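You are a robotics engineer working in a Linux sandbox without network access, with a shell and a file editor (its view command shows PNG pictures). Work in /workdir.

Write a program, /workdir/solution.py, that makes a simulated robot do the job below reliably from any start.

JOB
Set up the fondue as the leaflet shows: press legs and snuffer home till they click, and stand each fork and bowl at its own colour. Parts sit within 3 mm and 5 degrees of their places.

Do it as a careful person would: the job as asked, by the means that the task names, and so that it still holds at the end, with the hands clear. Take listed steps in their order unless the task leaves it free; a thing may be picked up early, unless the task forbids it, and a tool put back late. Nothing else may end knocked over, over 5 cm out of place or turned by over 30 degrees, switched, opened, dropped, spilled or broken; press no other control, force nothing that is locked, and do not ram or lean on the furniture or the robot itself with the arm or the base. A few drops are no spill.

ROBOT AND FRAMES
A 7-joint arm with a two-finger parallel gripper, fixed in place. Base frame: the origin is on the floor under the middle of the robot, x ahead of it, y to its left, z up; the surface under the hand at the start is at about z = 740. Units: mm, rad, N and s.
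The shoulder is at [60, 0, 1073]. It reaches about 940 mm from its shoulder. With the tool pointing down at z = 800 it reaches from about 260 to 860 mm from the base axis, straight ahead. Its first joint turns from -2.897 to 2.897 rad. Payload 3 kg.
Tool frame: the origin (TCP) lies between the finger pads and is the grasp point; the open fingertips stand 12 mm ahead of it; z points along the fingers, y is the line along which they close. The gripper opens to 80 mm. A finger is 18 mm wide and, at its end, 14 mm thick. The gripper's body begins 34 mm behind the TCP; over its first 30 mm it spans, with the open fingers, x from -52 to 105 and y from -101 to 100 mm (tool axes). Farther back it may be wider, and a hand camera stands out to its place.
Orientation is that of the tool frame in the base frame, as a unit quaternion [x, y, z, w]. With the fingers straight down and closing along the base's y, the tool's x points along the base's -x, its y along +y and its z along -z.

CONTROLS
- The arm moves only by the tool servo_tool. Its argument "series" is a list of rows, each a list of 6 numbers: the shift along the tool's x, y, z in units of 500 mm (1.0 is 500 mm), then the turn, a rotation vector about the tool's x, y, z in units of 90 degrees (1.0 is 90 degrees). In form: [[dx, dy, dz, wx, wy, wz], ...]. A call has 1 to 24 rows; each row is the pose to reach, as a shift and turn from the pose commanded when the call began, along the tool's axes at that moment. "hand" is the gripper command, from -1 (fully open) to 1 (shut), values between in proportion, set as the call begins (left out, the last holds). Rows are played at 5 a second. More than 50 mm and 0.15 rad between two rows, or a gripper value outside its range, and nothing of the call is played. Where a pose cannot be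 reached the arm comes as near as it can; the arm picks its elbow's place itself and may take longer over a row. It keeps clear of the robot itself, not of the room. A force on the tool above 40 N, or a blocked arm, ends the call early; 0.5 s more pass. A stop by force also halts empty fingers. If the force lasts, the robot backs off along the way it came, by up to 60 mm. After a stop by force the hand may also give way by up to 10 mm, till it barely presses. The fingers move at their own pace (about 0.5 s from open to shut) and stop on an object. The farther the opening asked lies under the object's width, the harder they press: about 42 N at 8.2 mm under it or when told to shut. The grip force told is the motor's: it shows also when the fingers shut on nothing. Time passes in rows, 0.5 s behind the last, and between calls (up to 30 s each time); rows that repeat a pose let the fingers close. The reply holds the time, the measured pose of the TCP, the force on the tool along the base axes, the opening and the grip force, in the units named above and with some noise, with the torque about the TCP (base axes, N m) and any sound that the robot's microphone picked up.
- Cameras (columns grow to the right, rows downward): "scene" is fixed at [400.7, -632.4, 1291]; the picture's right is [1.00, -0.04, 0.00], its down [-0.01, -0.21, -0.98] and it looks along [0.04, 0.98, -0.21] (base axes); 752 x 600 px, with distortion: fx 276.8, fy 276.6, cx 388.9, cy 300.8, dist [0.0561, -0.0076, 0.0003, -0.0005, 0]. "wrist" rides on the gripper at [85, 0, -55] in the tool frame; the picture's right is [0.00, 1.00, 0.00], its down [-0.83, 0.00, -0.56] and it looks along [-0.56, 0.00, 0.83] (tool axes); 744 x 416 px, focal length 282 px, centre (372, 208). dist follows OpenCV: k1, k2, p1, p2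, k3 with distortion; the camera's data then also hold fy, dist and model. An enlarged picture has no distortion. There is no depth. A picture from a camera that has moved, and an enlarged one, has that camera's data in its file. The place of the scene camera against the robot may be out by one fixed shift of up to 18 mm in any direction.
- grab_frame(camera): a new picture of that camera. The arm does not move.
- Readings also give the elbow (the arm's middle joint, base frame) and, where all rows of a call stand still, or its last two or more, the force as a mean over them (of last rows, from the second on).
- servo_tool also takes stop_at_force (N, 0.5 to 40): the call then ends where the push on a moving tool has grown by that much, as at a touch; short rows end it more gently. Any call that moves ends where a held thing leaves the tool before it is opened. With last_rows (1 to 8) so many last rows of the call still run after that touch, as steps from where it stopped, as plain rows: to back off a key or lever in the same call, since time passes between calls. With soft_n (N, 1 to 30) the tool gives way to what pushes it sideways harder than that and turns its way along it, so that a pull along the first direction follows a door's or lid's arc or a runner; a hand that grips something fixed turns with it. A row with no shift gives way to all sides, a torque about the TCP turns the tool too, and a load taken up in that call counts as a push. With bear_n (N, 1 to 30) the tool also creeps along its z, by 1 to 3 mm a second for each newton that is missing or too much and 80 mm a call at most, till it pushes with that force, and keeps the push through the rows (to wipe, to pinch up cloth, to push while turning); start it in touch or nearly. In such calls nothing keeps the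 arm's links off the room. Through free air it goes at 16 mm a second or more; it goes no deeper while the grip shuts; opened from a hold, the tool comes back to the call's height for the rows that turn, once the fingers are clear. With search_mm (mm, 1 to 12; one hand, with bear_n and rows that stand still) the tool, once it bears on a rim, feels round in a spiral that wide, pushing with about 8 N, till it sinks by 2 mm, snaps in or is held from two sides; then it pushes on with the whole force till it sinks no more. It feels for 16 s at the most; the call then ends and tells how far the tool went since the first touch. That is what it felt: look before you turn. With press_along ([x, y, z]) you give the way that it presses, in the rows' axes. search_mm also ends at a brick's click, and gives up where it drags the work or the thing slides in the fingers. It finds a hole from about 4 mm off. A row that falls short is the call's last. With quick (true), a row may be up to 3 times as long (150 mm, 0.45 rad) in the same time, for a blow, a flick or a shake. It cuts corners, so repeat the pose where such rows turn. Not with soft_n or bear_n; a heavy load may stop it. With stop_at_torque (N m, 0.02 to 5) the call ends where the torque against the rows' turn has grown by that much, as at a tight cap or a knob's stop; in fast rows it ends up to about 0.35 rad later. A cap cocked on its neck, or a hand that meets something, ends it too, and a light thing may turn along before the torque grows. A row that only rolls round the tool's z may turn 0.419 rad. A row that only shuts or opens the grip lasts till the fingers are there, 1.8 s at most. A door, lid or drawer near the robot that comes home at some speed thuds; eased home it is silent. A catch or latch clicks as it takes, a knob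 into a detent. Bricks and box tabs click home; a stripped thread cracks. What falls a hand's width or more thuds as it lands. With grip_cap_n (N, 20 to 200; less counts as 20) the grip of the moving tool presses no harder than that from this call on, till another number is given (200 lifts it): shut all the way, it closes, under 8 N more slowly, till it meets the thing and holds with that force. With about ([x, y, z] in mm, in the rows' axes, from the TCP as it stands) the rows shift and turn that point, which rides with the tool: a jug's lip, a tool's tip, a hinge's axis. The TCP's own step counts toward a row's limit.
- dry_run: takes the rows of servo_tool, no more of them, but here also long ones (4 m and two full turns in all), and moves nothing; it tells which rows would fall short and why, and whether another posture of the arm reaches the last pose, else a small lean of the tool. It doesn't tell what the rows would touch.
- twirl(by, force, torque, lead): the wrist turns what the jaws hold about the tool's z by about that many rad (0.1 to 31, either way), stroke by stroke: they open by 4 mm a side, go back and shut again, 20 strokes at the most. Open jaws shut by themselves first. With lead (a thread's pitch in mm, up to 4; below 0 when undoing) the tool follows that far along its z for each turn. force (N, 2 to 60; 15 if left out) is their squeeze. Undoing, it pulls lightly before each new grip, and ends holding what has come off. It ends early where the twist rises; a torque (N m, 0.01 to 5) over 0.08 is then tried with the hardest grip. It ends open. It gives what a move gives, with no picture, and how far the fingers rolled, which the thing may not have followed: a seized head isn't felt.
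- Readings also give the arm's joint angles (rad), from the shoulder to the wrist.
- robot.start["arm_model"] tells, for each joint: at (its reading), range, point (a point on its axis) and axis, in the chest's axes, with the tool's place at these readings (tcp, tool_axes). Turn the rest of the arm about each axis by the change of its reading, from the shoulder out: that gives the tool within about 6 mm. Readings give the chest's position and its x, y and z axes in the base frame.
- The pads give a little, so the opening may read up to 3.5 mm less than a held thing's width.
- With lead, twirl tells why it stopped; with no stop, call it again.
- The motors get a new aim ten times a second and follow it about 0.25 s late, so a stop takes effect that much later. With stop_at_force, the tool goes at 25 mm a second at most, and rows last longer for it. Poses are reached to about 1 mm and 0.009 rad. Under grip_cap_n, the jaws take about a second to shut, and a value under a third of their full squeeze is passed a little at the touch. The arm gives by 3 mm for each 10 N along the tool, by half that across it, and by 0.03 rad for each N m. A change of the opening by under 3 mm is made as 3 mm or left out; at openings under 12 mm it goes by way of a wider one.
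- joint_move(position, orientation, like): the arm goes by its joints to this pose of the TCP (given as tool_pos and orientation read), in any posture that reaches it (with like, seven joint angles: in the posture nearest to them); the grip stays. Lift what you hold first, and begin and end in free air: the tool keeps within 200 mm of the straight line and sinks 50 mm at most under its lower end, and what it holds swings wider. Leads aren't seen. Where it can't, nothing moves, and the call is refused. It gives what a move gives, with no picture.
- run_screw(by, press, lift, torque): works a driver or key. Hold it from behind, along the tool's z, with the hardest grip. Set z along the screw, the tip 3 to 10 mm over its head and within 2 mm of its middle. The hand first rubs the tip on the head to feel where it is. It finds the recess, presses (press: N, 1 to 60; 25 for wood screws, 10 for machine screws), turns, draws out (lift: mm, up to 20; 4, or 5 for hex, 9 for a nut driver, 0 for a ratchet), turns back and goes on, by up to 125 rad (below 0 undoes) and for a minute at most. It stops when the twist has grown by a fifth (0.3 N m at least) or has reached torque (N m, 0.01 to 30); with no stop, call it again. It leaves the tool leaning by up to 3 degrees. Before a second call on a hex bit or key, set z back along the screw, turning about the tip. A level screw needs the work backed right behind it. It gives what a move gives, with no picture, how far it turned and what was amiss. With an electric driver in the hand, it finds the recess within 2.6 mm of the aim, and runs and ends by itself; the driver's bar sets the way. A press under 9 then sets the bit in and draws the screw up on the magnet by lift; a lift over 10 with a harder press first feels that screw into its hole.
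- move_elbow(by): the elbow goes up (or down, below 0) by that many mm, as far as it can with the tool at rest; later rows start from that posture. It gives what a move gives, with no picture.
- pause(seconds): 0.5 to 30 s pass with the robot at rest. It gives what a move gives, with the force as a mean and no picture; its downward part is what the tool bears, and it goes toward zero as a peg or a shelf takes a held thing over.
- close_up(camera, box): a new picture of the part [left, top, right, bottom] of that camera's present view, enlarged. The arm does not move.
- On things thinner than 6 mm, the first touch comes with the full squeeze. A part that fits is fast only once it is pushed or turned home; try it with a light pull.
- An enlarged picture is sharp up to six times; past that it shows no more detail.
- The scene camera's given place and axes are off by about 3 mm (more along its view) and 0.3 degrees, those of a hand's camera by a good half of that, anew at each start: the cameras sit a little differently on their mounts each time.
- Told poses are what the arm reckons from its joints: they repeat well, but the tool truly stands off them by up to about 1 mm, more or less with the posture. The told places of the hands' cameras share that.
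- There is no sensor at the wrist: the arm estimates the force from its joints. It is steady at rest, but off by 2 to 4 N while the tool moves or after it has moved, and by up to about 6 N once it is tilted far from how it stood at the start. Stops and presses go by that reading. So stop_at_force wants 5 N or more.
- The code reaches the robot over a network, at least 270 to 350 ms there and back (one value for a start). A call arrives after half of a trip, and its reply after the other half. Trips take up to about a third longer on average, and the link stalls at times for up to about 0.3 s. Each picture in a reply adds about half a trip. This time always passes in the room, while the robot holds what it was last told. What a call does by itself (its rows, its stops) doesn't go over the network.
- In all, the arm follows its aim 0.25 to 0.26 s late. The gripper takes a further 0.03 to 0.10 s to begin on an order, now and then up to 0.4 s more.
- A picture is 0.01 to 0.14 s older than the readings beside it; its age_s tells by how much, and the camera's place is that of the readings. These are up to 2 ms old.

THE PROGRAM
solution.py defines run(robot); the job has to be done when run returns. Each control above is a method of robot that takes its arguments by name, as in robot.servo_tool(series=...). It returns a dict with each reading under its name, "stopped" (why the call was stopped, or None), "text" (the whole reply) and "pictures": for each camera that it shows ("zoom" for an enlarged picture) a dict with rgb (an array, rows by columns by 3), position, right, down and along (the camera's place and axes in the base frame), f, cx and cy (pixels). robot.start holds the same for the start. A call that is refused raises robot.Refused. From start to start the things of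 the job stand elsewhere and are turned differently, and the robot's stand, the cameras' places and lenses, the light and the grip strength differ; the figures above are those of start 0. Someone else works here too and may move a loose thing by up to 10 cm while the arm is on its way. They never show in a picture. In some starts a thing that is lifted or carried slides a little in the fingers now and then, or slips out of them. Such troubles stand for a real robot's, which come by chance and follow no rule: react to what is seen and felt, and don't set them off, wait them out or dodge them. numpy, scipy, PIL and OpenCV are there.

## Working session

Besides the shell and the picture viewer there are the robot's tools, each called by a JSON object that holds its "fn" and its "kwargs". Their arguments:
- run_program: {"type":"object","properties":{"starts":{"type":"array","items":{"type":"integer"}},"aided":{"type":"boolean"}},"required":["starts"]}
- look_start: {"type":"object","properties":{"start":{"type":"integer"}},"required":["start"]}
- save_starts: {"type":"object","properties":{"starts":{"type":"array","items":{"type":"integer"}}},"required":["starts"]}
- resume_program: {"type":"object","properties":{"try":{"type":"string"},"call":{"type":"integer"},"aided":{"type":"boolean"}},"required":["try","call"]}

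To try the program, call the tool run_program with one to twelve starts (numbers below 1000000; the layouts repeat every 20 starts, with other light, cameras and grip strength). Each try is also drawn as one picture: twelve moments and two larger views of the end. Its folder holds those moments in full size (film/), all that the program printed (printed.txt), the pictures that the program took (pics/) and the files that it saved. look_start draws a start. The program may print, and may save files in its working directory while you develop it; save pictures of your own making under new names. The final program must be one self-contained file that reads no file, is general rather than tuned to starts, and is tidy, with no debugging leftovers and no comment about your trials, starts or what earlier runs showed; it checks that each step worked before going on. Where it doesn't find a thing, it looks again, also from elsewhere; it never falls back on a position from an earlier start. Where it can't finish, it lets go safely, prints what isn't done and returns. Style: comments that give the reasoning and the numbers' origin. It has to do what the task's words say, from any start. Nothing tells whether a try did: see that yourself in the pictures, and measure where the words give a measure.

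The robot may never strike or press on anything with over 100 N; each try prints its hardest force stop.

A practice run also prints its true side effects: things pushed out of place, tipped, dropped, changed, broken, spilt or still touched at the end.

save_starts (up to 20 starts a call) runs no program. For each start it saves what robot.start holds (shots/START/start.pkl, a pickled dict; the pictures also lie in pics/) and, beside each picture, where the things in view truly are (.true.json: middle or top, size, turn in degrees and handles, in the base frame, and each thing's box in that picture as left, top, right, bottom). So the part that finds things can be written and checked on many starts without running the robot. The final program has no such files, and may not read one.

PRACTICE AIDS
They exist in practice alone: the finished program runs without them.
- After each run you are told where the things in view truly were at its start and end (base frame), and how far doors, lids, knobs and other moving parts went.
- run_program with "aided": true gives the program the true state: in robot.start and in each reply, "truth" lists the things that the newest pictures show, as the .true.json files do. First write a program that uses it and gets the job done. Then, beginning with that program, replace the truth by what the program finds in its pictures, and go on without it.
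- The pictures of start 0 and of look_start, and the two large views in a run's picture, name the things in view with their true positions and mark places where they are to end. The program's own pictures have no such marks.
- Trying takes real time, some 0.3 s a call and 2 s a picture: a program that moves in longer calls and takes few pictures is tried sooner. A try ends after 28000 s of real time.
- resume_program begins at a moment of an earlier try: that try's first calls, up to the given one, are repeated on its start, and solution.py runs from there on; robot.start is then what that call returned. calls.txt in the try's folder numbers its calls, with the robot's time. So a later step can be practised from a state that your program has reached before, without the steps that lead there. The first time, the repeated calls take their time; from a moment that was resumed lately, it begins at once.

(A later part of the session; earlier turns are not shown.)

```bash
cd /workdir; cat src/a_shapes.py src/d_arm.py
```

```text
"""Sets up the fondue set as its leaflet shows.

The leaflet's order is: board (it lies ready), burner, snuffer, four legs, ring, pot, six forks,
three bowls. Every part goes through the same cycle: find it, plan a grasp and a low carry, take
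it, see how it sits in the fingers, bring it over its seat, feel it home, let go, and look whether
it sits right. A part that slips out or sits wrong is found again and goes through the cycle anew.

Things are found by laying their known outlines over the edges in the wrist camera's pictures.
Poses are 4 x 4 matrices in the base frame; lengths are mm, angles rad, forces N.
"""
from collections import namedtuple
from contextlib import suppress
from copy import copy

import cv2
import numpy as np
from numpy.linalg import inv, norm
from scipy.optimize import least_squares, linear_sum_assignment
from scipy.spatial.transform import Rotation

DEG = np.pi / 180
UP = np.array([0.0, 0.0, 1.0])


# ---------------------------------------------------------------------------------------------
# Poses
# ---------------------------------------------------------------------------------------------

def pose(place=(0, 0, 0), axes=np.eye(3)):
    T = np.eye(4)
    T[:3, :3], T[:3, 3] = axes, place
    return T


def turn(vector):
    return cv2.Rodrigues(np.array(vector, float))[0]


def spin(angle, place=(0, 0, 0)):
    return pose(place, turn(UP * angle))


def turn_vector(axes):
    return Rotation.from_matrix(axes).as_rotvec()


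def squared_up(axes):
    u, _, v = np.linalg.svd(axes)
    return u @ v


def carried(T, points):
    """The points moved by a pose, or by each of a stack of poses."""
    place = T[:3, 3] if T.ndim == 2 else T[:, None, :3, 3]
    return np.asarray(points, float) @ np.swapaxes(T[..., :3, :3], -1, -2) + place


def stacked(places, turn_vectors=None):
    T = np.tile(np.eye(4), (len(places), 1, 1))
    T[:, :3, 3] = places
    if turn_vectors is not None:
        T[:, :3, :3] = Rotation.from_rotvec(turn_vectors).as_matrix()
    return T


def shifted(T, by):
    return pose(T[:3, 3] + by, T[:3, :3])


def at_height(T, z):
    return shifted(T, UP * (z - T[2, 3]))


def unit(v):
    return v / (norm(v, axis=-1, keepdims=True) + 1e-12)


def heading(angle):
    return np.array([np.cos(angle), np.sin(angle), 0.0])


def bearing(v):
    return np.arctan2(v[1], v[0])


def wrapped(angle, period=2 * np.pi):
    return (angle + period / 2) % period - period / 2


def lean(T):
    """Angle between the pose's z axis and the vertical."""
    return np.arccos(np.clip(T[2, 2], -1, 1))


def lying(angle, z):
    """The pose at height z whose z axis is level and points to the bearing `angle`."""
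    return pose(UP * z, np.c_[heading(angle + np.pi / 2), UP, heading(angle)])


def upright(T):
    """The pose turned by the least angle that makes its z axis vertical."""
    return pose(T[:3, 3], turn(unit(np.cross(T[:3, 2], UP)) * lean(T)) @ T[:3, :3])


def apart(A, B):
    """Distance and angle between two poses."""
    return norm(A[:3, 3] - B[:3, 3]), norm(turn_vector(A[:3, :3].T @ B[:3, :3]))


def subdivided(way, mm, rad):
    """The poses after way[0] along straight moves through way, at most mm and rad apart."""
    out = []
    for A, B in zip(way, way[1:]):
        move, roll = B[:3, 3] - A[:3, 3], turn_vector(A[:3, :3].T @ B[:3, :3])
        n = max(1, int(np.ceil(max(norm(move) / mm, norm(roll) / rad))))
        out += [pose(A[:3, 3] + move * i / n, A[:3, :3] @ turn(roll * i / n))
                for i in range(1, n + 1)]
    return out


def tool_pose(place, facing, tilt=0.0):
    """The tool with its camera looking towards the bearing `facing`, and the fingers tilted that
    way from straight down. A positive tilt thus brings the camera low, a negative one high."""
    z = heading(facing) * np.sin(tilt) - UP * np.cos(tilt)
    x = -heading(facing) * np.cos(tilt) - UP * np.sin(tilt)
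    return pose(place, np.c_[x, np.cross(z, x), z])


# ---------------------------------------------------------------------------------------------
# The set's parts. All sizes were triangulated from enlarged pictures (to about 0.2 mm). A part's
# origin is the middle of its foot and its z points up, as it stands in the finished set.
# ---------------------------------------------------------------------------------------------

def circle(x, y, z, r, n):
    """Points, and the steps from each to the next."""
    a = np.arange(n) * 2 * np.pi / n
    return (np.c_[x + r * np.cos(a), y + r * np.sin(a), np.full(n, z)],
            np.c_[-np.sin(a), np.cos(a), np.zeros(n)] * 2 * np.pi * r / n)


def segment(a, b, step=0.7):
    a, b = np.array(a, float), np.array(b, float)
    n = int(np.ceil(norm(b - a) / step))
    return a + (b - a) * ((np.arange(n) + 0.5) / n)[:, None], np.tile((b - a) / n, (n, 1))


def convex_chunks(x, y, z0, z1, r, bore):
    """The corners of convex pieces of a cylinder: sectors of a wide ring, else short lengths."""
    if bore > 20:
        corners = np.array([circle(x, y, z, radius, 24)[0] for z in (z0, z1)
                            for radius in (bore, r)])
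        return [corners[:, [i - 1, i]].reshape(-1, 3) for i in range(24)]
    cuts = [circle(x, y, z, r, 24)[0] for z in np.linspace(z0, z1, 2 + int((z1 - z0) / 25))]
    return [np.vstack(pair) for pair in zip(cuts, cuts[1:])]


class Shape:
    """solids: cylinders (x, y, z0, z1, radius, bore), which hide and are in the way;
    sides: those stretches (x, y, z0, z1, radius) whose flanks show as two straight edges;
    rims: circles (x, y, z, radius) and lines: pairs of points that show as edges;
    paint: (colour, points) that tell the part from others of its size;
    halo: points beside the paint, from which it stands out."""

    def __init__(self, solids, rims, sides=(), lines=(), paint=None, halo=()):
        self.solids, self.sides, self.halo = np.array(solids, float), sides, halo
        self.colour, self.spots = (paint[0], np.array(paint[1], float)) if paint else (None, None)
        edges = [circle(*rim, int(9 * rim[3])) for rim in rims]
        edges += [segment(*line) for line in lines]
        self.points, self.steps = (np.vstack(e) for e in zip(*edges))
        self.height = self.solids[:, 3].max()
        self.middle = UP * self.height / 2
        self.probe = self.spots[0] if paint else self.middle  # the point that searches go by
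        self.hull = np.vstack([circle(x, y, z, r, int(np.clip(r / 2, 6, 36)))[0]
                               for x, y, z0, z1, r, _ in self.solids
                               for z in np.linspace(z0, z1, 2 + int((z1 - z0) / 12))])
        self.chunks = [chunk for solid in self.solids for chunk in convex_chunks(*solid)]

    def holds(self, points, slack):
        """Which points (part frame) lie within one of the solids, each grown by slack."""
        x, y, z0, z1, r, bore = self.solids.T[:, :, None]
        out = np.hypot(points[:, 0] - x, points[:, 1] - y)
        return ((abs(2 * points[:, 2] - z0 - z1) < z1 - z0 + 2 * slack)
                & (out < r + slack) & (out > bore - slack)).any(0)

    def hides(self, points, eye, slack):
        """Which points (part frame) lie behind one of the solids, each shrunk by slack."""
        x, y, z0, z1, r, bore = self.solids.T[:, :, None]
        ray = eye - points
        rise = np.where(abs(ray[:, 2]) < 1e-6, 1e-6, ray[:, 2])
        a, b = (z0 + slack - points[:, 2]) / rise, (z1 - slack - points[:, 2]) / rise
        t0, t1 = np.maximum(np.minimum(a, b), 0), np.minimum(np.maximum(a, b), 1)
        px, py = points[:, 0] - x, points[:, 1] - y
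        nearest = -(px * ray[:, 0] + py * ray[:, 1]) / (ray[:, 0] ** 2 + ray[:, 1] ** 2 + 1e-9)
        d0, d1, least = (np.hypot(px + t * ray[:, 0], py + t * ray[:, 1])
                         for t in (t0, t1, np.clip(nearest, t0, t1)))
        return ((t0 < t1) & (least < r - slack) & (np.maximum(d0, d1) > bore + slack)).any(0)

    def outline(self, T, view, others=(), most=1500):
        """Points and directions (part frame) of the edges that the view sees of the part at T,
        evenly spread over the picture and 2 pixels apart at the least."""
        eye = carried(inv(T), view.eye)
        edges = [(self.points, self.steps)]
        for x, y, z0, z1, r in self.sides:
            to_eye = eye[:2] - (x, y)
            if norm(to_eye) > 1.5 * r:
                for side in (-1, 1):
                    at = r * heading(bearing(to_eye) + side * np.arccos(r / norm(to_eye)))
                    edges.append(segment(at + (x, y, z0), at + (x, y, z1)))
        points, steps = (np.vstack(e) for e in zip(*edges))
        rays = points - eye
        along = np.cumsum(view.f * norm(np.cross(steps, rays), axis=1) / (rays ** 2).sum(1))
        keep = np.unique(along // max(2, along[-1] / most), return_index=True)[1]
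        points, steps = points[keep], steps[keep]
        seen = ~self.hides(points, eye, 0.45)
        for other in others:
            into = inv(other.pose)
            seen &= ~other.shape.hides(carried(into @ T, points), carried(into, view.eye), -0.8)
        return points[seen], steps[seen]


# The table's height as the task gives it. Above it: the faces that things stand on, the trays'
# rims, and the tallest of the trays' fittings (the legs' cups).
TABLE = 740.0
TRAY, RAILS, DECK, RIMS, CLUTTER = 4.0, 12.0, 20.0, 15.0, 30.0

# Places on the board. Its y points to the fork tubes, its x along the pot's handles.
SOCKETS = [62 * heading(a * DEG) for a in (135, 45, 225, 315)]
TUBES = [118 * heading((35 + 22 * i) * DEG) for i in range(6)]
COASTERS = [106 * heading(a * DEG) for a in (310, 270, 230)]
FORK_COLOURS = ("white", "purple", "yellow", "green", "blue", "red")
BOWL_COLOURS = ("green", "yellow", "red")

BOARD = Shape(
    solids=[(0, 0, 0, DECK, 140, -9)]
    + [(x, y, DECK, 29, 11.1, 4.6) for x, y, _ in SOCKETS]
    + [(x, y, DECK, 26, 32.1, 30.3) for x, y, _ in [(0, 0, 0), *COASTERS]]
    + [(x, y, DECK, 75, 8.5, 6.0) for x, y, _ in TUBES],
    rims=[(x, y, 28.9, r) for x, y, _ in SOCKETS for r in (11.1, 4.65)]
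    + [(x, y, 25.8, r) for x, y, _ in [(0, 0, 0), *COASTERS] for r in (32.1, 30.3)]
    + [(x, y, 75, r) for x, y, _ in TUBES for r in (8.5, 6.0)],
    sides=[(x, y, 25, 73, 8.5) for x, y, _ in TUBES])
BOARD_EDGE = Shape(solids=[(0, 0, 0, DECK, 140, -9)], rims=[(0, 0, DECK, 139.5), (0, 0, 26, 31.2)])

BURNER = Shape(
    solids=[(0, 0, 0, 26, 28, -9), (0, 0, 26, 34, 23.5, -9), (0, 0, 34, 35, 22.5, -9)],
    rims=[(0, 0, 35, 20), (0, 0, 34.9, 22.5), (0, 0, 25.9, 28), (0, 0, 0.3, 27.8)],
    sides=[(0, 0, 3, 25, 28)],
    paint=("blue", [(0, 0, 35), *circle(0, 0, 35, 14, 8)[0]]))

SNUFFER = Shape(
    solids=[(0, 0, 0, 12, 28, -9), (0, 0, 12, 26, 8, -9), (0, 0, 26, 27, 7, -9)],
    rims=[(0, 0, 11.9, 28), (0, 0, 0, 28), (0, 0, 26.9, 7)],
    sides=[(0, 0, 1, 11, 28), (0, 0, 13, 25, 8)],
    paint=("dark", [(0, 0, 27), *circle(0, 0, 12, 20, 8)[0]]))

LEG = Shape(
    solids=[(0, 0, 0, 8, 3.5, -9), (0, 0, 8, 76, 6.5, -9), (0, 0, 76, 84, 3.5, -9)],
    rims=[(0, 0, 84, 2.7), (0, 0, 75.6, 6.3), (0, 0, 8.2, 6.4), (0, 0, 0.5, 3.1)],
    sides=[(0, 0, 1, 8, 3.5), (0, 0, 9, 75, 6.5), (0, 0, 76.5, 83, 3.5)])
CUP = Shape(solids=[(0, 0, 0, 25.5, 14, 7)], rims=[(0, 0, 25.5, 14)])
LEG_IN_CUP = Shape(
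    solids=[*CUP.solids, *LEG.solids],
    rims=[(0, 0, 84, 2.5), (0, 0, 75.6, 6.3), (0, 0, 25.5, 13.8), (0, 0, 25.5, 7.6), (0, 0, 0, 14)],
    sides=[(0, 0, 2, 24, 13.8), (0, 0, 27, 75, 6.5), (0, 0, 76.5, 83, 3.5)])

RING = Shape(
    solids=[(0, 0, 0, 9, 73, 51)],
    rims=[(0, 0, 8.9, 73), (0, 0, 8.9, 52.5), (0, 0, 0, 73), (0, 0, 0, 51)]
    + [(x, y, 8.9, 4.1) for x, y, _ in SOCKETS] * 2,
    paint=("dark", circle(0, 0, 9, 63, 12)[0]))

POT = Shape(
    solids=[(0, 0, 0, 6, 50, -9), (0, 0, 6, 9, 62.6, -9), (0, 0, 9, 75, 66, 62.6)]
    + [(x, y, 58, 63, 11, -9) for x in (-77, 77) for y in (-8, 8)],
    rims=[(0, 0, 75, 66), (0, 0, 75, 62.6)],
    lines=[((88 * x, -18, z), (88 * x, 18, z)) for x in (-1, 1) for z in (58, 63)]
    + [((67 * x, y, z), (88 * x, y, z)) for x in (-1, 1) for y in (-18, 18) for z in (58, 63)])


def bowl_shape(colour):
    return Shape(solids=[(0, 0, 0, 36, 28, -9)], rims=[(0, 0, 36, 28), (0, 0, 35.9, 24.9)],
                 sides=[(0, 0, 3, 34, 28)],
                 paint=(colour, [(0, 0, 32), *circle(0, 0, 32, 15, 6)[0],
                                 *circle(0, 0, 36, 26.5, 8)[0]]))


def fork_shape(colour, lies=False):
    """The origin is between the tines' points; the tines spread along x. The halo tells a fork
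    that lies flat from a tray's rim."""
    halo = [(x * s, 0, z) for s in (-1, 1) for x, z in (
        (6, 118), (6, 123), (10, 145), (10, 165), (10, 185), (2, 217), (2, 220))]
    return Shape(
        solids=[(0, 0, 0, 130, 2.15, -9), (0, 0, 130, 210, 6, -9)],
        rims=[(0, 0, 210, 4.6), (0, 0, 208.6, 6), (0, 0, 131.4, 6)],
        sides=[(0, 0, 32, 128, 2.15), (0, 0, 132, 170, 6), (0, 0, 170, 208, 6)],
        lines=[((3.0 * s, 0, 0), (3.5 * s, 0, 22)) for s in (-1, 1)],
        paint=(colour, [(0, 0, z) for z in (170, 138, 149, 160, 180, 191, 202)]),
        halo=halo if lies else ())


# The hand's camera looks along a held fork, whose near end fills the picture. But the far end
# says where the tines are, so its edges are counted several times.
HELD_FORK = Shape(
    solids=fork_shape("white").solids,
    rims=[(0, 0, 210, 4.6), (0, 0, 208.6, 6)] + [(0, 0, 131.4, 6)] * 3,
    sides=[(0, 0, 32, 128, 2.15)] * 2)


class Thing:
    """A shape and where it is believed to be (None while that isn't known)."""

    def __init__(self, name, shape, T=None):
        self.name, self.shape, self.pose = name, shape, T

    @property
    def middle(self):
        return carried(self.pose, self.shape.middle)

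    @property
    def hull(self):
        return carried(self.pose, self.shape.hull)


# ---------------------------------------------------------------------------------------------
# The arm
# ---------------------------------------------------------------------------------------------

CAMERA = (85, 0, -55)  # the wrist camera's place in the tool frame, as the task gives it


class Mishap(Exception):
    """A step did not go as it should."""


class Lost(Mishap):
    """A mishap that leaves the part's place in doubt."""


class Arm:
    """Moves in base-frame poses. Rows count from the pose last commanded, which is kept in `aim`;
    `tool` is the measured pose."""

    def __init__(self, robot):
        self.robot, self.chain, self.clicks = robot, Chain(robot.start), 0
        # The pictures' places and the tool's readings differ by a fixed shift of about 1 mm in the
        # base frame. It is added to all readings, or it would count twice after a half turn.
        camera = camera_pose(robot.start["pictures"]["wrist"])
        self.bias = camera[:3, 3] - carried(self.chain.tool, CAMERA)
        self.mount = self.told_mount = inv(shifted(self.chain.tool, self.bias)) @ camera
        self.read(robot.start)
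        self.aim = self.tool

    def read(self, reply):
        self.tool = pose(self.bias + reply["tool_pos"],
                         Rotation.from_quat(reply["orientation"]).as_matrix())
        self.joints, self.gap = np.array(reply["joint angles"]), reply["finger_gap"]
        self.clicks += any(line.startswith("heard") and ("snap" in line or "click" in line)
                           for line in reply["text"].splitlines())
        return reply["stopped"]

    def rows(self, poses):
        return [[*(T[:3, 3] / 500), *(turn_vector(T[:3, :3]) / (90 * DEG))]
                for T in inv(self.aim) @ np.array(poses)]

    def play(self, poses, **options):
        """One row for each pose. Says whether the touch asked for ended the move."""
        for first in range(0, len(poses), 24):
            some = poses[first:first + 24]
            stopped = self.read(self.robot.servo_tool(series=self.rows(some), **options))
            start, self.aim = self.aim, some[-1]
            if stopped and "as much as was asked" in stopped:
                line = unit(self.aim[:3, 3] - start[:3, 3])
                self.aim = shifted(start, line * (line @ (self.tool[:3, 3] - start[:3, 3])))
                return True
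            if stopped:
                self.aim = self.tool
                raise Mishap(stopped.split(";")[0])
        return False

    def move(self, way, pace=40, **options):
        """Through free air, pace mm a row. At a joint limit the arm falls short without a word,
        so the end is checked; poses are normally reached to 1 mm and 0.009 rad."""
        distance, angle = np.max([apart(self.aim, T) for T in way], 0)
        if (distance > 0.1 or angle > 0.001) and self.play(
                subdivided([self.aim, *way], pace, min(pace / 250, 0.14)), **options):
            self.rise(20)
            raise Mishap("the hand met something")
        distance, angle = apart(self.tool, self.aim)
        if distance > 6 or angle > 0.06:
            self.aim = self.tool
            raise Mishap(f"the arm fell {distance:.0f} mm short")

    def travel(self, way):
        """The arm cuts corners within a call, so each rise or descent is a call of its own.
        Straight descents lead in among the things, and stop at a touch."""
        stretch = []
        for T, then in zip(way, [*way[1:], None]):
            before = stretch[-1] if stretch else self.aim
            stretch.append(T)
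            if then is None or np.ptp([before[2, 3], T[2, 3], then[2, 3]]) > 0.1:
                if unit(T[:3, 3] - self.aim[:3, 3])[2] < -0.999:
                    self.move(stretch, 15, stop_at_force=15)
                else:
                    self.move(stretch)
                stretch = []

    def reaches(self, way):
        """Whether the robot itself reckons that it can follow the way, which it takes in 24 rows."""
        way = [way[int(round(i))] for i in np.linspace(0, len(way) - 1, min(len(way), 24))]
        return "would fall short" not in self.robot.dry_run(series=self.rows(way))

    def rise(self, by, pace=25):
        self.move([shifted(self.aim, UP * by)], pace)

    def lower(self, by, pace, force=7, **options):
        """Straight down until a touch; says whether there was one. The force reading wanders by
        up to 4 N in motion, hence 7 N. Short rows keep the overshoot small."""
        return self.play(subdivided([self.aim, shifted(self.aim, -UP * by)], pace, 1),
                         stop_at_force=force, **options)

    def correct(self, goal, within, point=(0, 0, 0), angle=0.012):
        """Brings the measured tool to the goal, and above all this point (tool frame) of it.
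        The joints stick for steps under 0.5 mm, so less can't be asked for."""
        if apart(self.tool, goal)[1] > angle or apart(self.tool, goal)[0] > 3:
            self.move([goal @ inv(self.tool) @ self.aim], 12)
        for _ in range(3):
            off = carried(goal, point) - carried(self.tool, point)
            if norm(off[:2]) < within and abs(off[2]) < 2:
                break
            self.play([shifted(self.aim, off * min(0.85, 10 / norm(off)))])

    def jump(self, T, posture):
        stopped = self.read(self.robot.joint_move(
            position=list(T[:3, 3]), orientation=list(Rotation.from_matrix(T[:3, :3]).as_quat()),
            like=list(posture)))
        self.aim = self.tool
        if stopped:
            raise Mishap(stopped.split(";")[0])

    def fingers(self, opening):
        self.play([self.aim], hand=hand_for(opening))

    def view(self, points=None):
        """A wrist picture, enlarged (up to the sharp six times) on the points if given."""
        whole = self.robot.start["pictures"]["wrist"]
        size, zoom = np.array(whole["rgb"].shape[1::-1]), 1
        if points is not None:
            v = carried(inv(self.tool @ self.mount), points)
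            at = np.clip((whole["cx"], whole["cy"]) + whole["f"] * v[:, :2]
                         / np.maximum(v[:, 2:], 1), 0, size)
            zoom = min(6, *(size / (np.ptp(at, axis=0) + 24)))
        if zoom < 1.25:
            picture = self.robot.grab_frame(camera="wrist")["pictures"]["wrist"]
        else:
            half = size / zoom / 2
            middle = np.clip((at.min(0) + at.max(0)) / 2, half, size - half)
            corners = [int(round(c)) for c in (*(middle - half), *(middle + half))]
            picture = self.robot.close_up(camera="wrist", box=corners)["pictures"]["zoom"]
        return View(picture, self.told_mount, self.mount, self.gap)


def hand_for(opening):
    return float(np.clip(1 - opening / 40, -1, 1))
```

```bash
cd /workdir; sed -n 1,420p src/f_job.py
```

```text
# ---------------------------------------------------------------------------------------------
# The job
# ---------------------------------------------------------------------------------------------

HOVER = 70  # from this far above a grip, the part is in the middle of the wrist camera's picture
HIGH = TABLE + 380  # joint moves sink 50 mm at most, and the leaflet's top is 280 over the table
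JUMP = 1.0  # the cost of changing the arm's posture
AWKWARD = 10  # a plan that costs more than this comes very near a joint's limit or another thing

# tool: its pose in the part's frame; pick, place: the tool at both ends; way: the carry between
# (empty for righting a fork); relay: whether it ends on a tray instead of at the seat.
Plan = namedtuple("Plan", "cost grip tool pick way place relay", defaults=[None] * 6)


def course(plan):
    return [plan.pick, *plan.way, plan.place]


def leave(part, grip):
    """How far the hand rises until its fingertips, at most 15 mm under the TCP, clear the part."""
    return part.shape.height - grip.tool[2, 3] + 25


def across_points(tool):
    """Whether the fingers close within 12 degrees of a fork's y axis."""
    return abs(tool[0, 1]) < 0.2


class Job:
    def __init__(self, robot):
        self.arm = Arm(robot)
        self.chain, self.scene = self.arm.chain, Scene(self.arm.chain.shoulder)
        self.board = self.scene.board
        self.held = None  # the pose of the part in the fingers, in the tool frame
        self.picked_at = None  # the tool's pose when it took that part
        self.way_back = []  # the carry that led to where the hand is, reversed

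    # -- Getting about -------------------------------------------------------------------------

    def staging(self, T):
        """A pose high over T, at a distance from the shoulder where the arm has postures to
        choose from."""
        out = (carried(T, (0, 0, -207)) - self.chain.shoulder) * (1, 1, 0)
        return at_height(shifted(T, unit(out) * np.clip(norm(out), 400, 560) - out), HIGH)

    def arrival(self, relief, start, onward=(), shunned=()):
        """The cost of coming to start in a posture that lasts through the onward poses, and the
        joint move (pose, posture) that is needed for it, if any."""
        def way_from(T):
            return [T, *relief.travel(T, start), *onward]

        def allowed(q):
            return np.all([np.ones(len(q)), *(norm(q - old, axis=1) > 0.4 for old in shunned)], 0)

        chain, now, cost = self.chain, self.arm.joints[None], np.inf
        if allowed(now)[0]:
            cost = strain(chain.follow(now, way_from(self.arm.aim), relief)[1])[0]
        if cost > JUMP:
            # Postures that suit the way's end are followed backwards to its beginning.
            way = way_from(self.staging(start))
            q, slack = chain.postures(way[-1][None], 64, relief, varied=True)
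            q, least = chain.follow(q, way[::-1], relief)
            q = q[(slack >= 0) & (least >= 0) & allowed(q)]
            if len(q):
                # Postures far from the joints' middles tend to leave no way on afterwards.
                costs = (JUMP + strain(chain.follow(q, way, relief)[1])
                         + 0.03 * abs(q - now).sum(1) + 0.15 * abs(q[:, 0]))
                if costs.min() < cost:
                    return costs.min(), (way[0], q[costs.argmin()])
        return cost, None

    def ascend(self, relief):
        """Up into free air, since joint moves don't heed the room. Close to the shoulder the
        present posture may not get there straight: it steps aside, or goes back as it came."""
        arm, here, back = self.arm, self.arm.aim, self.way_back
        self.way_back = []
        down = tool_pose(here[:3, 3], bearing(here[:3, 1]) - 90 * DEG)
        axis = pose(self.chain.shoulder)
        asides = [self.staging(axis @ spin(a) @ inv(axis) @ T)
                  for T in (here, down) for a in (0, 0.4, -0.4, 0.8, -0.8)]
        for top in (HIGH,) if back else (HIGH, HIGH - 50, HIGH - 100):
            for aside in (*asides, here):
                way = relief.travel(here, at_height(aside, top))
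                if (self.chain.follow(arm.joints[None], [here, *way], relief)[1][0] >= 0
                        and arm.reaches(way)):
                    return arm.travel(way)
        if not back:
            raise Mishap("the arm finds no way up")
        arm.travel(back)
        return self.ascend(relief)

    def go(self, goal, onward=()):
        """Takes the empty hand to goal. The robot's own dry run has the last word on a way; and a
        joint move may be refused, or end in another posture than was asked."""
        arm, relief, shunned = self.arm, self.scene.relief(), []
        for _ in range(6):
            cost, jump = self.arrival(relief, goal, onward, shunned)
            if np.isinf(cost):
                break
            if jump:
                self.ascend(relief)
                try:
                    arm.jump(*jump)
                except arm.robot.Refused:
                    shunned.append(jump[1])
                    continue
            way = relief.travel(arm.aim, goal)
            slack = self.chain.follow(arm.joints[None], [arm.aim, *way, *onward], relief)[1]
            if strain(slack)[0] < cost + 2 and arm.reaches([*way, *onward]):
                self.way_back = []
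                return arm.travel(way)
            shunned += [arm.joints, jump[1]] if jump else [arm.joints]
        raise Mishap("the arm finds no posture for it")

    def pose_costs(self, relief, poses, gap, floor=TRAY):
        """For each tool pose, what it costs in room for the hand and in strain on the arm."""
        costs = relief.tightness(poses, gap, floor)
        # The fingers close about level, and point down or sideways.
        costs[(abs(poses[:, 2, 1]) > 0.3) | (poses[:, 2, 2] > -0.15)] = np.inf
        free = np.isfinite(costs)
        if free.any():
            slack = self.chain.postures(poses[free], 8, relief)[1].reshape(-1, 8).max(1)
            costs[free] += 0.5 * strain(slack)
        return costs

    def look_at(self, target, distance, facing=None, tilt=-20):
        """Points the wrist camera at the target, if possible from this distance, towards this
        bearing and with this tilt of the tool in degrees (at -34 it looks straight down)."""
        relief, poses, costs = self.scene.relief(), [], []
        for a in np.arange(0, 360, 15) * DEG:
            for change in (0, -12, 12, 24):
                T = tool_pose(target, a, (tilt + change) * DEG)
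                # A little before the picture's middle, as the fingers hide its far side.
                poses.append(shifted(T, target - carried(T @ self.arm.mount,
                                                         (0, -0.12 * distance, distance))))
                costs.append(abs(change) / 20 + (0.4 * apart(T, self.arm.aim)[1] if facing is None
                                                 else 2 * abs(wrapped(a - facing))))
        poses = np.array(poses)
        costs, best = costs + self.pose_costs(relief, poses, 80), (np.inf, 0)
        for i in np.argsort(costs)[:10]:
            if costs[i] < best[0]:
                best = min(best, (costs[i] + self.arrival(relief, poses[i])[0], i))
        if best[0] > AWKWARD and distance < 380:
            return self.look_at(target, distance + 60, facing, tilt)
        if np.isinf(best[0]):
            raise Mishap("there is no place to look from")
        return self.go(poses[best[1]])

    # -- Finding things ------------------------------------------------------------------------

    def find_board(self):
        """Looks for the board's round edge and then for the turn at which its fittings match:
        first from where the arm stands, then from high up in a fan of directions."""
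        arm = self.arm
        for degrees in (None, 25, 0, 50, -25, 75, -50):
            if degrees is not None:
                a = degrees * DEG
                T = tool_pose(self.chain.shoulder * (1, 1, 0) + 450 * heading(a) + UP * HIGH,
                              a, -12 * DEG)
                arm.jump(T, (a, -0.2, 0, 2.1, 0, 0.9, 0))
            view, found = arm.view(), []
            ahead = view.eye + view.camera[:3, 2] * (TABLE - view.eye[2]) / view.camera[2, 2]
            for T in sweep(view, BOARD_EDGE, [pose(UP * TABLE)], ahead, 400, 4, 3):
                T = max((T @ spin(a * DEG) for a in range(0, 360, 3)),
                        key=lambda T: scores(view, BOARD, T, stacked(grid(8, 2.7)), 2.7).max())
                found.append(self.scene.refined([view], self.board, T, ROUGH))
            if found and max(f[1] for f in found) > 1.2 * MATCH:
                self.board.pose = max(found, key=lambda f: f[1])[0]
                return
        raise Mishap("the board is nowhere to be seen")

    def study_board(self):
        """Views from four sides give the camera's mount, the board's pose and its colours."""
        ahead, views = bearing(self.board.pose[:3, 1]), []
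        for side, tilt in ((0, -32), (75, -8), (0, 8), (-75, -8)):
            self.look_at(self.board.middle, 250, ahead + side * DEG, tilt)
            views.append(self.arm.view())
        self.board.pose = self.scene.refined(views, self.board, self.board.pose, ROUGH)[0]
        self.board.pose, self.arm.mount = calibrated(views, self.board.pose, self.arm.told_mount)
        tubes = places_by_colour(views, self.board.pose, TUBES, np.vstack(
            [circle(0, 0, 75, 7.2, 8)[0], np.outer((50, 56, 62), UP)]), FORK_COLOURS)
        coasters = places_by_colour(views, self.board.pose, COASTERS,
                                    circle(0, 0, 25, 31.2, 24)[0], BOWL_COLOURS)
        self.scene.parts = make_parts(self.board, tubes, coasters)

    def pick_out(self, view, parts, centre, reach, anyhow, least):
        """Notes those of the parts that match better than least in the view. Gives the places of
        the doubtful matches, the best first."""
        doubts = []
        for part in parts:
            if part.pose is None:
                found = self.scene.candidates(view, part, centre, reach, anyhow)
                if found and found[0][1] > least:
                    part.pose, part.untouched, part.view = found[0][0], not anyhow, view
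                    if part.untouched and part.packed is LEG_IN_CUP:
                        self.scene.fittings.append(Thing("cup", CUP, part.pose))
                else:
                    doubts += [(value, carried(T, part.shape.hull)) for T, value in found]
        return [hull for value, hull in sorted(doubts, key=lambda d: -d[0]) if value > 0.5 * MATCH]

    def hunt(self, parts, centre, reach, anyhow=False, sides=3):
        """Looks over a round patch, from one side after another, until the parts are found. The
        surroundings of doubtful matches are enlarged and searched again."""
        centre, facing = np.r_[centre[:2], self.board.pose[2, 3] + CLUTTER], None
        for _ in range(sides):
            if all(part.pose is not None for part in parts):
                break
            self.look_at(centre, 1.5 * reach, facing)
            facing, enlarged = bearing(-self.arm.tool[:3, 0]) + 120 * DEG, []
            for hull in self.pick_out(self.arm.view(), parts, centre, reach, anyhow, SURE):
                middle = hull.mean(0)
                if (len(enlarged) < 3 and any(part.pose is None for part in parts)
                        and all(norm(middle - other) > 45 for other in enlarged)):
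                    enlarged.append(middle)
                    view = self.arm.view(np.vstack([hull, circle(*middle, 70, 8)[0]]))
                    self.pick_out(view, parts, middle, 90, anyhow, 1.1 * MATCH)

    def survey(self):
        """The parts lie on two trays, one on either side of the board."""
        stove, table_ware = self.scene.parts[:8], self.scene.parts[8:]
        for parts, side in ((table_ware[::-1], -1), (stove[::-1], 1)):
            self.hunt(parts, carried(self.board.pose, (310 * side, -20, 0)), 220)
        self.scene.floor_spots = [part.pose for part in stove if part.pose is not None
                                  and part.shape in (BURNER, SNUFFER, POT)]
        # The legs are all alike: the nearest is taken first, which frees the others.
        legs = [part for part in stove if part.shape is LEG and part.pose is not None]
        for leg, T in zip(legs, sorted((leg.pose for leg in legs), key=lambda T: norm(T[:2, 3]))):
            leg.pose = T

    def find(self, part):
        """Looks for a part that was moved or dropped: near its last place, then everywhere."""
        patches = [(carried(self.board.pose, (x, y, 0)), 190) for x, y in (
            (0, 0), (250, -60), (-250, -60), (400, 80), (-400, 80))]
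        if part.last_pose is not None:
            last = carried(part.last_pose, part.shape.probe)
            patches = [(last, 150), *sorted(patches, key=lambda patch: norm(patch[0] - last))]
            if norm(last[:2] - self.scene.seat(part)[:2, 3]) < 30:
                part.pose = self.scene.seat(part, part.last_pose)
                with suppress(Mishap):
                    self.look_at(part.middle, 190, tilt=-8)
                    self.check(part, lambda part: False)
                    return True
        part.pose, part.disproved = None, []
        for centre, reach in patches:
            for _ in range(3):
                with suppress(Mishap):
                    self.hunt([part], centre, reach, True, 2)
                if part.pose is None:
                    break
                with suppress(Mishap):
                    if self.confirm(part):
                        return True
                part.disproved.append(part.middle)
                part.pose = None
        print(f"{part.name}: it is nowhere to be seen")
        return False

    def confirm(self, part):
        """A second view, across the first, gives the part's height and tilt, or disproves it."""
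        first = part.view
        self.look_at(part.middle, 190, bearing(first.camera[:3, 2]) + 90 * DEG, -8)
        second = self.arm.view(np.vstack([part.hull - 20 * UP, part.hull + 20 * UP]))
        ray = unit(part.middle - first.eye)
        across = unit(np.cross(ray, first.camera[:3, 0]))
        T, value = self.scene.refined(
            [first, second], part, part.pose, (1.5, 1.5, 10, 0.1, 0.1, 0.05), part.loose,
            pose(carried(part.pose, part.shape.probe), np.c_[across, np.cross(ray, across), ray]))
        if value > MATCH:
            part.pose = T
        return value > MATCH

    # -- One part's cycle ----------------------------------------------------------------------

    def plan(self, part, target):
        """The cheapest grip, turn at the start and turn at the target, with the carry between."""
        relief, best = self.scene.relief(part), Plan(np.inf)
        spins = np.array([spin(2 * np.pi * i / part.folds) for i in range(part.folds)])
        floor = min(TRAY, part.hull[:, 2].min() - self.board.pose[2, 3])
        for grip in sorted(part.grips, key=lambda grip: grip.cost):
            if grip.cost > best.cost - 0.3:
                break
            picks, places = (T @ spins @ grip.tool for T in (part.pose, target))
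            costs = self.pose_costs(relief, picks, grip.opening, floor)
            if np.isinf(costs).all():
                continue
            costs += [0.1 * apart(T, self.arm.aim)[1]
                      + sum(apart(T, old)[1] < 0.4 for old in part.failed_picks) for T in picks]
            cosines = (np.einsum("iab,jab->ij", picks[:, :3, :3], places[:, :3, :3]) - 1) / 2
            costs = (costs[:, None] + self.pose_costs(relief, places, grip.width + 8)
                     + grip.cost + 0.3 * np.arccos(np.clip(cosines, -1, 1)))
            cloud = np.vstack([HAND, finger_points(grip.width),
                               carried(inv(grip.tool), part.shape.hull)])
            for trial in range(16):
                i, j = np.unravel_index(costs.argmin(), costs.shape)
                if not costs[i, j] < best.cost - 0.3 or (trial > 5 and best.grip):
                    break
                carries = relief.carries(picks[i], places[j], cloud, leave(part, grip))
                for effort, way in carries[:4]:
                    if costs[i, j] + effort < best.cost - 0.3:
                        plan = Plan(0, grip, spins[i] @ grip.tool, picks[i], way, places[j])
                        cost = (costs[i, j] + effort + self.arrival(
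                            relief, shifted(plan.pick, UP * HOVER), course(plan))[0])
                        if cost < best.cost:
                            best = plan._replace(cost=cost)
                near = [np.cos(2 * np.pi * (np.arange(part.folds) - k) / part.folds) > 0.85
                        for k in (i, j)]
                costs[np.ix_(*near)] = np.inf
        return best

    def relay(self, part, bound):
        """A plan for setting the part down where another has left room, if that carry and the one
        from there to the seat both cost less than bound."""
        now, spots = part.pose, []
        for spot in self.scene.vacant_spots(part):
            part.pose = spot
            spots.append((self.plan(part, self.scene.seat(part)).cost, spot))
        part.pose = now
        for cost, spot in sorted(spots, key=lambda option: option[0]):
            if cost < bound:
                plan = self.plan(part, spot)
                if plan.cost < bound:
                    return plan._replace(relay=True)
        return None

    def righting_plan(self, part):
        """A grip from above on the end of a fork in its tube, best across the line through its
        points. Where a neighbour leaves no room for that, another grip serves to turn that line
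        along the row of tubes, so that the fork can lean across the row."""
        relief, best = self.scene.relief(part), Plan(np.inf)
        if lean(part.pose) > 5.6 * DEG:  # it can lean so far only across that line
            part.pose = part.pose @ spin(wrapped(bearing(part.pose[2]) + 90 * DEG, np.pi))
        seat = self.scene.seat(part, part.pose)
        outwards = bearing(seat[:3, :3].T @ (seat[:3, 3] - self.board.middle))
        turned = seat @ spin(wrapped(outwards + 90 * DEG, np.pi))
        for angle in np.add.outer((0, 10, -10, 45, -45, 90), (0, 180)).ravel() * DEG:
            tool = tool_pose(UP * 201, angle)
            grip = Grip(abs(np.sin(angle)) * 6 if across_points(tool) else 6, tool, 12, 24)
            pick, place = part.pose @ tool, (seat if across_points(tool) else turned) @ tool
            cost = (grip.cost + 0.1 * apart(pick, self.arm.aim)[1]
                    + self.pose_costs(relief, np.array([pick, place]), grip.opening).sum())
            if cost < best.cost:
                cost += self.arrival(relief, shifted(pick, UP * HOVER), [pick, place])[0]
            if cost < best.cost:
                best = Plan(cost, grip, tool, pick, [], place)
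        return best

    def take(self, part, plan):
        """Looks from above and again from between the fingers, since it may have been moved."""
        arm, views = self.arm, []

        def seen(shape, doubt, least):
            views.append(arm.view())
            if self.in_tube(part):
                return self.seen_at_seat(part, views)
            T, value = self.scene.refined(
                views, part, part.pose, doubt * np.array(LEVEL if part.untouched else ASKEW),
                LEG_IN_CUP if part.untouched and part.shape is LEG else shape)
            part.pose = T if value > least else part.pose
            return value > least

        self.go(shifted(plan.pick, UP * HOVER), course(plan))
        if not seen(part.shape, 1, MATCH):
            raise Lost("it is not where it was")
        arm.correct(shifted(part.pose @ plan.tool, UP * HOVER), 1.2)
        for by, pace in ((HOVER - 25, 15), (25, 3)):
            goal = arm.aim[2, 3] - by
            if arm.lower(by, pace, hand=hand_for(plan.grip.opening)):
                if arm.aim[2, 3] - goal > 7 or by > 25:
                    raise Lost("the fingers met something")
                arm.rise(1)
        if not seen(part.in_hand, 0.5, 0.7 * MATCH):
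            raise Lost("it is not between the fingers")
        arm.correct(at_height(part.pose @ plan.tool, arm.tool[2, 3]), 0.9)
        self.pinch(part, plan)

    def pinch(self, part, plan):
        arm = self.arm
        arm.fingers(0)
        if not -4 < arm.gap - plan.grip.width < 2 or arm.gap < 0.8:
            raise Lost(f"the fingers closed to {arm.gap:.0f} mm")
        # The fingers centre the part between them.
        self.held, self.picked_at = inv(arm.tool) @ part.pose, arm.aim
        self.held[1, 3] -= (self.held @ plan.tool)[1, 3]
        part.untouched = False

    def bring(self, part, plan):
        """Up, across and down are separate calls, because the arm cuts corners within one."""
        arm = self.arm
        arm.move([at_height(arm.aim, plan.way[0][2, 3])], 15)
        arm.move(plan.way[1:], 30)
        above = arm.aim[2, 3] - plan.place[2, 3] - part.entry - 12
        if above > 4 and arm.lower(above, 10):
            arm.rise(8)

    def see_held(self, view, part, shape):
        """Measures how the part sits in the fingers. Their pads fix it across the gap; along them
        it may have slid and pitched, but that has to match clearly better to be believed."""
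        others, frame = self.scene.things(part), view.tool
        found = [match([view], shape, frame @ self.held, spread, others, frame)
                 for spread in ((1, 0.4, 1, 0.01, 0.015, 0.01), (3, 0.5, 5, 0.03, 0.08, 0.04))]
        values = [score(view, shape, T, others) + bonus for T, bonus in zip(found, (0.06, 0))]
        if max(values) > 0.6 * MATCH:
            self.held = inv(frame) @ found[np.argmax(values)]
        part.pose = frame @ self.held

    def see_base(self, view, base):
        """Measures a thing that carries others anew: even the board slides under a few newtons."""
        T, value = self.scene.refined([view], base, base.pose, (1.5, 1.5, 0.4, 1e-4, 1e-4, 0.004))
        if value > 0.7 * MATCH:
            self.scene.shift(base, T)

    def align(self, part, height):
        """Brings the part over its seat. Part and seat are measured in the same picture, so most
        of the arm's and the camera's errors cancel."""
        arm, scene = self.arm, self.scene
        for _ in range(4):
            part.pose = arm.tool @ self.held
            around = carried(scene.seat(part), circle(0, 0, part.entry, 25, 8)[0])
```

```bash
cd /workdir; sed -n 420,670p src/f_job.py
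```

```text
            around = carried(scene.seat(part), circle(0, 0, part.entry, 25, 8)[0])
            view = arm.view(np.vstack([part.hull, around]))
            self.see_held(view, part, part.in_hand)
            self.see_base(view, part.base)
            goal = shifted(scene.seat(part, part.pose), UP * height)
            distance, angle = apart(part.pose, at_height(goal, part.pose[2, 3]))
            arm.correct(goal @ inv(self.held), 0.55, self.held[:3, 3])
            if distance < 3 and angle < 2 * DEG:
                return

    def put(self, part):
        """Feels the part down into its seat and presses it home if it is one that clicks."""
        arm = self.arm

        def above():
            return (arm.tool @ self.held)[2, 3] - self.scene.seat(part)[2, 3]

        for _ in range(3):
            self.align(part, part.entry + 10)
            clicks = arm.clicks
            # The arm gives 2 mm before it feels 7 N, so the aim lies under the seat.
            arm.lower(above() + 6, 2)
            if part.clicks and above() < part.entry - 1.5:
                for force in (20, 33):
                    if arm.clicks == clicks:
                        arm.lower(above() + 18, 2, force)
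            if arm.clicks > clicks if part.clicks else above() < 2:
                return
            arm.rise(part.entry + 10 - above(), 10)
        raise Mishap("it does not go into its seat")

    def tip_over(self, part):
        """A fork that is let go from the side nearly always topples onto its tube's rim, across
        the line through its two points. A little lean chooses the side with more room."""
        foot = at_height(self.arm.tool @ self.held, self.scene.seat(part)[2, 3] + 0.5)
        tops = np.array([carried(fork.pose if self.in_tube(fork) else self.scene.seat(fork),
                                 UP * 210) for fork in self.scene.forks if fork is not part])
        goal = max((foot @ pose(axes=turn((angle * DEG, 0, 0))) for angle in (-2, 2)),
                   key=lambda T: norm(tops - carried(T, UP * 210), axis=1).min())
        self.arm.move([goal @ inv(self.held)], 4)

    def centre_fork(self, part, plan):
        """Lifts a fork that is held by its end off the tube's floor, and holds it plumb in the
        tube's middle. From its end, only its place across the gap can be seen well."""
        arm, like = self.arm, plan.place @ inv(plan.tool)
        arm.rise(2)
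        for _ in range(3):
            goal = shifted(self.scene.seat(part, like), UP * 1.5) @ inv(self.held)
            arm.correct(goal, 0.6, self.held[:3, 3], 0.005)
            part.pose = arm.tool @ self.held
            view = arm.view(part.hull)
            self.see_base(view, self.board)
            part.pose = self.scene.refined([view], part, part.pose, (0.1, 0.4, 0.5, 0.01, 1e-3, 1e-3),
                                           frame=view.tool)[0]
            self.held = inv(view.tool) @ part.pose
            off = part.pose[:3, 3] - self.scene.seat(part)[:3, 3]
            if norm(off[:2]) < 1.2 and lean(part.pose) < 0.6 * DEG:
                break

    def followed_pad(self, part):
        """Opens the fingers in two steps. Gives the direction in which the fork leans after a pad,
        or None if it stays clear of both."""
        arm = self.arm
        for opening in (17, 22):
            arm.fingers(opening)
            if not self.seen_at_seat(part, [arm.view(part.hull)]):
                raise Lost("it is not between the fingers")
            x, y, _ = carried(inv(arm.tool) @ part.pose, UP * 201)
            if abs(y) > (arm.gap - 12) / 2 - 0.8 and abs(x) < 8:
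                return np.sign(y) * unit(arm.tool[:3, 1] * (1, 1, 0))
        return None

    def balance(self, part):
        """A toppled fork leans by 6 degrees, more than the task allows. It stays on its points
        only within some 0.25 degrees of plumb, which is finer than the arm can aim. So it is
        caged between the pads, 1 mm wider than its handle. If it follows a pad when they open,
        the cage is shifted the other way, to over its points, and closed again."""
        arm = self.arm
        self.let_go(part, 13)
        side = self.followed_pad(part)
        for _ in range(12):
            if side is not None:
                past_points = (arm.tool[:3, 3] - part.pose[:3, 3]) @ side
                arm.play([shifted(arm.aim, -side * np.clip(past_points, 0.6, 2))] * 2,
                         hand=hand_for(13))
                side = self.followed_pad(part)

    def let_go(self, part, opening):
        part.pose, self.held = self.arm.tool @ self.held, None
        self.arm.fingers(opening)

    def withdraw(self, part, plan):
        self.arm.rise(leave(part, plan.grip), 15)
        self.way_back = plan.way[::-1]
        if np.isfinite(self.scene.relief().tightness(self.arm.tool[None], 80)[0]):
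            self.arm.fingers(80)

    def is_home(self, part):
        """Within the task's 3 mm and 5 degrees, less what a measurement may be off."""
        middle = pose(part.shape.middle)
        distance, angle = apart(part.pose @ middle, self.scene.seat(part, part.pose) @ middle)
        return distance < 2.7 and angle < 4.5 * DEG

    def in_tube(self, part):
        if part.pose is None or part not in self.scene.forks:
            return False
        off = part.pose[:3, 3] - self.scene.seat(part)[:3, 3]
        return norm(off[:2]) < 9 and off[2] < part.entry and lean(part.pose) < 0.2

    def seen_at_seat(self, part, views):
        """Whether the views show the part on its seat, well or askew. If so, notes its pose."""
        if part.base is self.board:
            self.see_base(views[-1], self.board)
        seat = self.scene.seat(part, part.pose)
        T, value = self.scene.refined(views, part, seat, part.play,
                                      frame=pose(carried(seat, part.pivot)))
        if value > MATCH:
            part.pose, part.view = T, views[-1]
        return value > MATCH

    def check(self, part, suffices):
        """Looks at the part on its seat; where one view leaves doubt, a second one decides."""
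        first = self.arm.view(part.hull)
        if self.seen_at_seat(part, [first]) and suffices(part):
            return True
        self.look_at(part.middle, 190, bearing(first.camera[:3, 2]) + 90 * DEG, -8)
        if not self.seen_at_seat(part, [first, self.arm.view(part.hull)]):
            raise Lost("it is not at its seat")
        return suffices(part)

    def set_down(self, part, height, opening):
        """Lowers the tool to about this height, until the part stands, and lets go."""
        self.arm.lower(max(self.arm.aim[2, 3] - height, 0) + 10, 3)
        self.let_go(part, opening)

    def take_back(self, part, plan):
        """A part that is still held goes back the way it came, unless it stands in its tube."""
        arm = self.arm
        part.pose = arm.tool @ self.held
        if self.in_tube(part) or not plan.way:
            return self.let_go(part, plan.grip.opening)
        way, height = [plan.way[0], *subdivided(plan.way, 30, 0.12)], plan.way[0][2, 3]
        back = way[np.argmin([apart(T, arm.aim)[0] for T in way])::-1]
        with suppress(Mishap):
            arm.move([at_height(arm.aim, height)], 15)
            arm.move([*back, at_height(self.picked_at, height)], 30)
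        return self.set_down(part, self.picked_at[2, 3], plan.grip.opening)

    def recover(self, part, plan, lost):
        """Leaves the hand empty and clear after a mishap."""
        arm = self.arm
        if self.held is not None and arm.gap > 0.8:
            with suppress(Mishap):
                self.take_back(part, plan)
        if self.held is not None:
            part.pose, self.held, lost = arm.tool @ self.held, None, True
        if lost and part.pose is not None:
            part.last_pose, part.pose = part.pose, None
        if plan.grip:
            part.failed_picks.append(plan.pick)
            with suppress(Mishap):
                arm.fingers(max(plan.grip.opening, arm.gap))
                arm.rise(HOVER, 15)
                arm.fingers(80)

    def place(self, part, plan):
        """From the grip to where the plan ends, and lets go there."""
        if plan.way:
            self.bring(part, plan)
            if plan.relay:
                return self.set_down(part, plan.place[2, 3], plan.grip.opening)
            self.put(part)
        else:
            self.centre_fork(part, plan)
            if across_points(plan.tool):
                return self.balance(part)
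        if part in self.scene.forks:
            self.tip_over(part)
        return self.let_go(part, plan.grip.width + 8)

    def install(self, part, suffices):
        """Goes through the cycle until the part's pose suffices. One that clicks has to have
        been pressed home, however well it seems to sit."""
        for _ in range(6):
            plan = Plan(np.inf)
            try:
                if part.pose is None and not self.find(part):
                    return False
                part.last_pose = None
                if suffices(part) and not part.clicks:
                    return True
                plan = (self.righting_plan(part) if self.in_tube(part)
                        else self.plan(part, self.scene.seat(part)))
                if plan.cost > AWKWARD:
                    plan = self.relay(part, plan.cost - 3) or plan
                if not plan.grip:
                    print(f"{part.name}: no grip takes it to its seat")
                    return False
                self.take(part, plan)
                self.place(part, plan)
                self.withdraw(part, plan)
                if not plan.relay and self.check(part, suffices):
                    return True
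            except (Mishap, self.arm.robot.Refused) as mishap:
                print(f"{part.name}: {mishap}")
                self.recover(part, plan, isinstance(mishap, Lost))
        return False

    def review(self):
        """Later work may have toppled a fork or nudged a bowl or the pot, so these are checked
        again from above. The hand ends there, clear of everything."""
        for part in self.scene.parts[:6:-1]:
            if part.done:
                try:
                    self.look_at(self.board.middle + UP * 60, 300, bearing(self.board.pose[:3, 1]))
                    part.done = self.check(part, self.is_home)
                except Lost:
                    part.last_pose, part.pose, part.done = part.pose, None, False

    def finish(self):
        """All forks go into their tubes before any is righted, the last one first, as it has the
        most room. A part that can't be set up is left out, and so is whatever rests on it."""
        parts, forks = self.scene.parts, self.scene.forks
        steps = [*((part, self.is_home) for part in parts[:8]),
                 *((fork, self.in_tube) for fork in forks),
                 *((part, self.is_home) for part in forks[::-1] + parts[14:])]
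        for _ in range(3):
            for part, suffices in steps:
                if not part.done and all(other.done for other in part.needs):
                    part.done = self.install(part, suffices) and self.is_home(part)
            self.review()
            if all(part.done for part in parts):
                return


def run(robot):
    job = Job(robot)
    try:
        job.find_board()
        job.study_board()
        job.survey()
        job.finish()
    except (Mishap, robot.Refused) as mishap:
        print(f"Stopped: {mishap}")
    missing = [part.name for part in job.scene.parts if not part.done]
    if missing or not job.scene.parts:
        print("Not set up:", ", ".join(missing) or "anything")
    else:
        print("The fondue is set up.")
```

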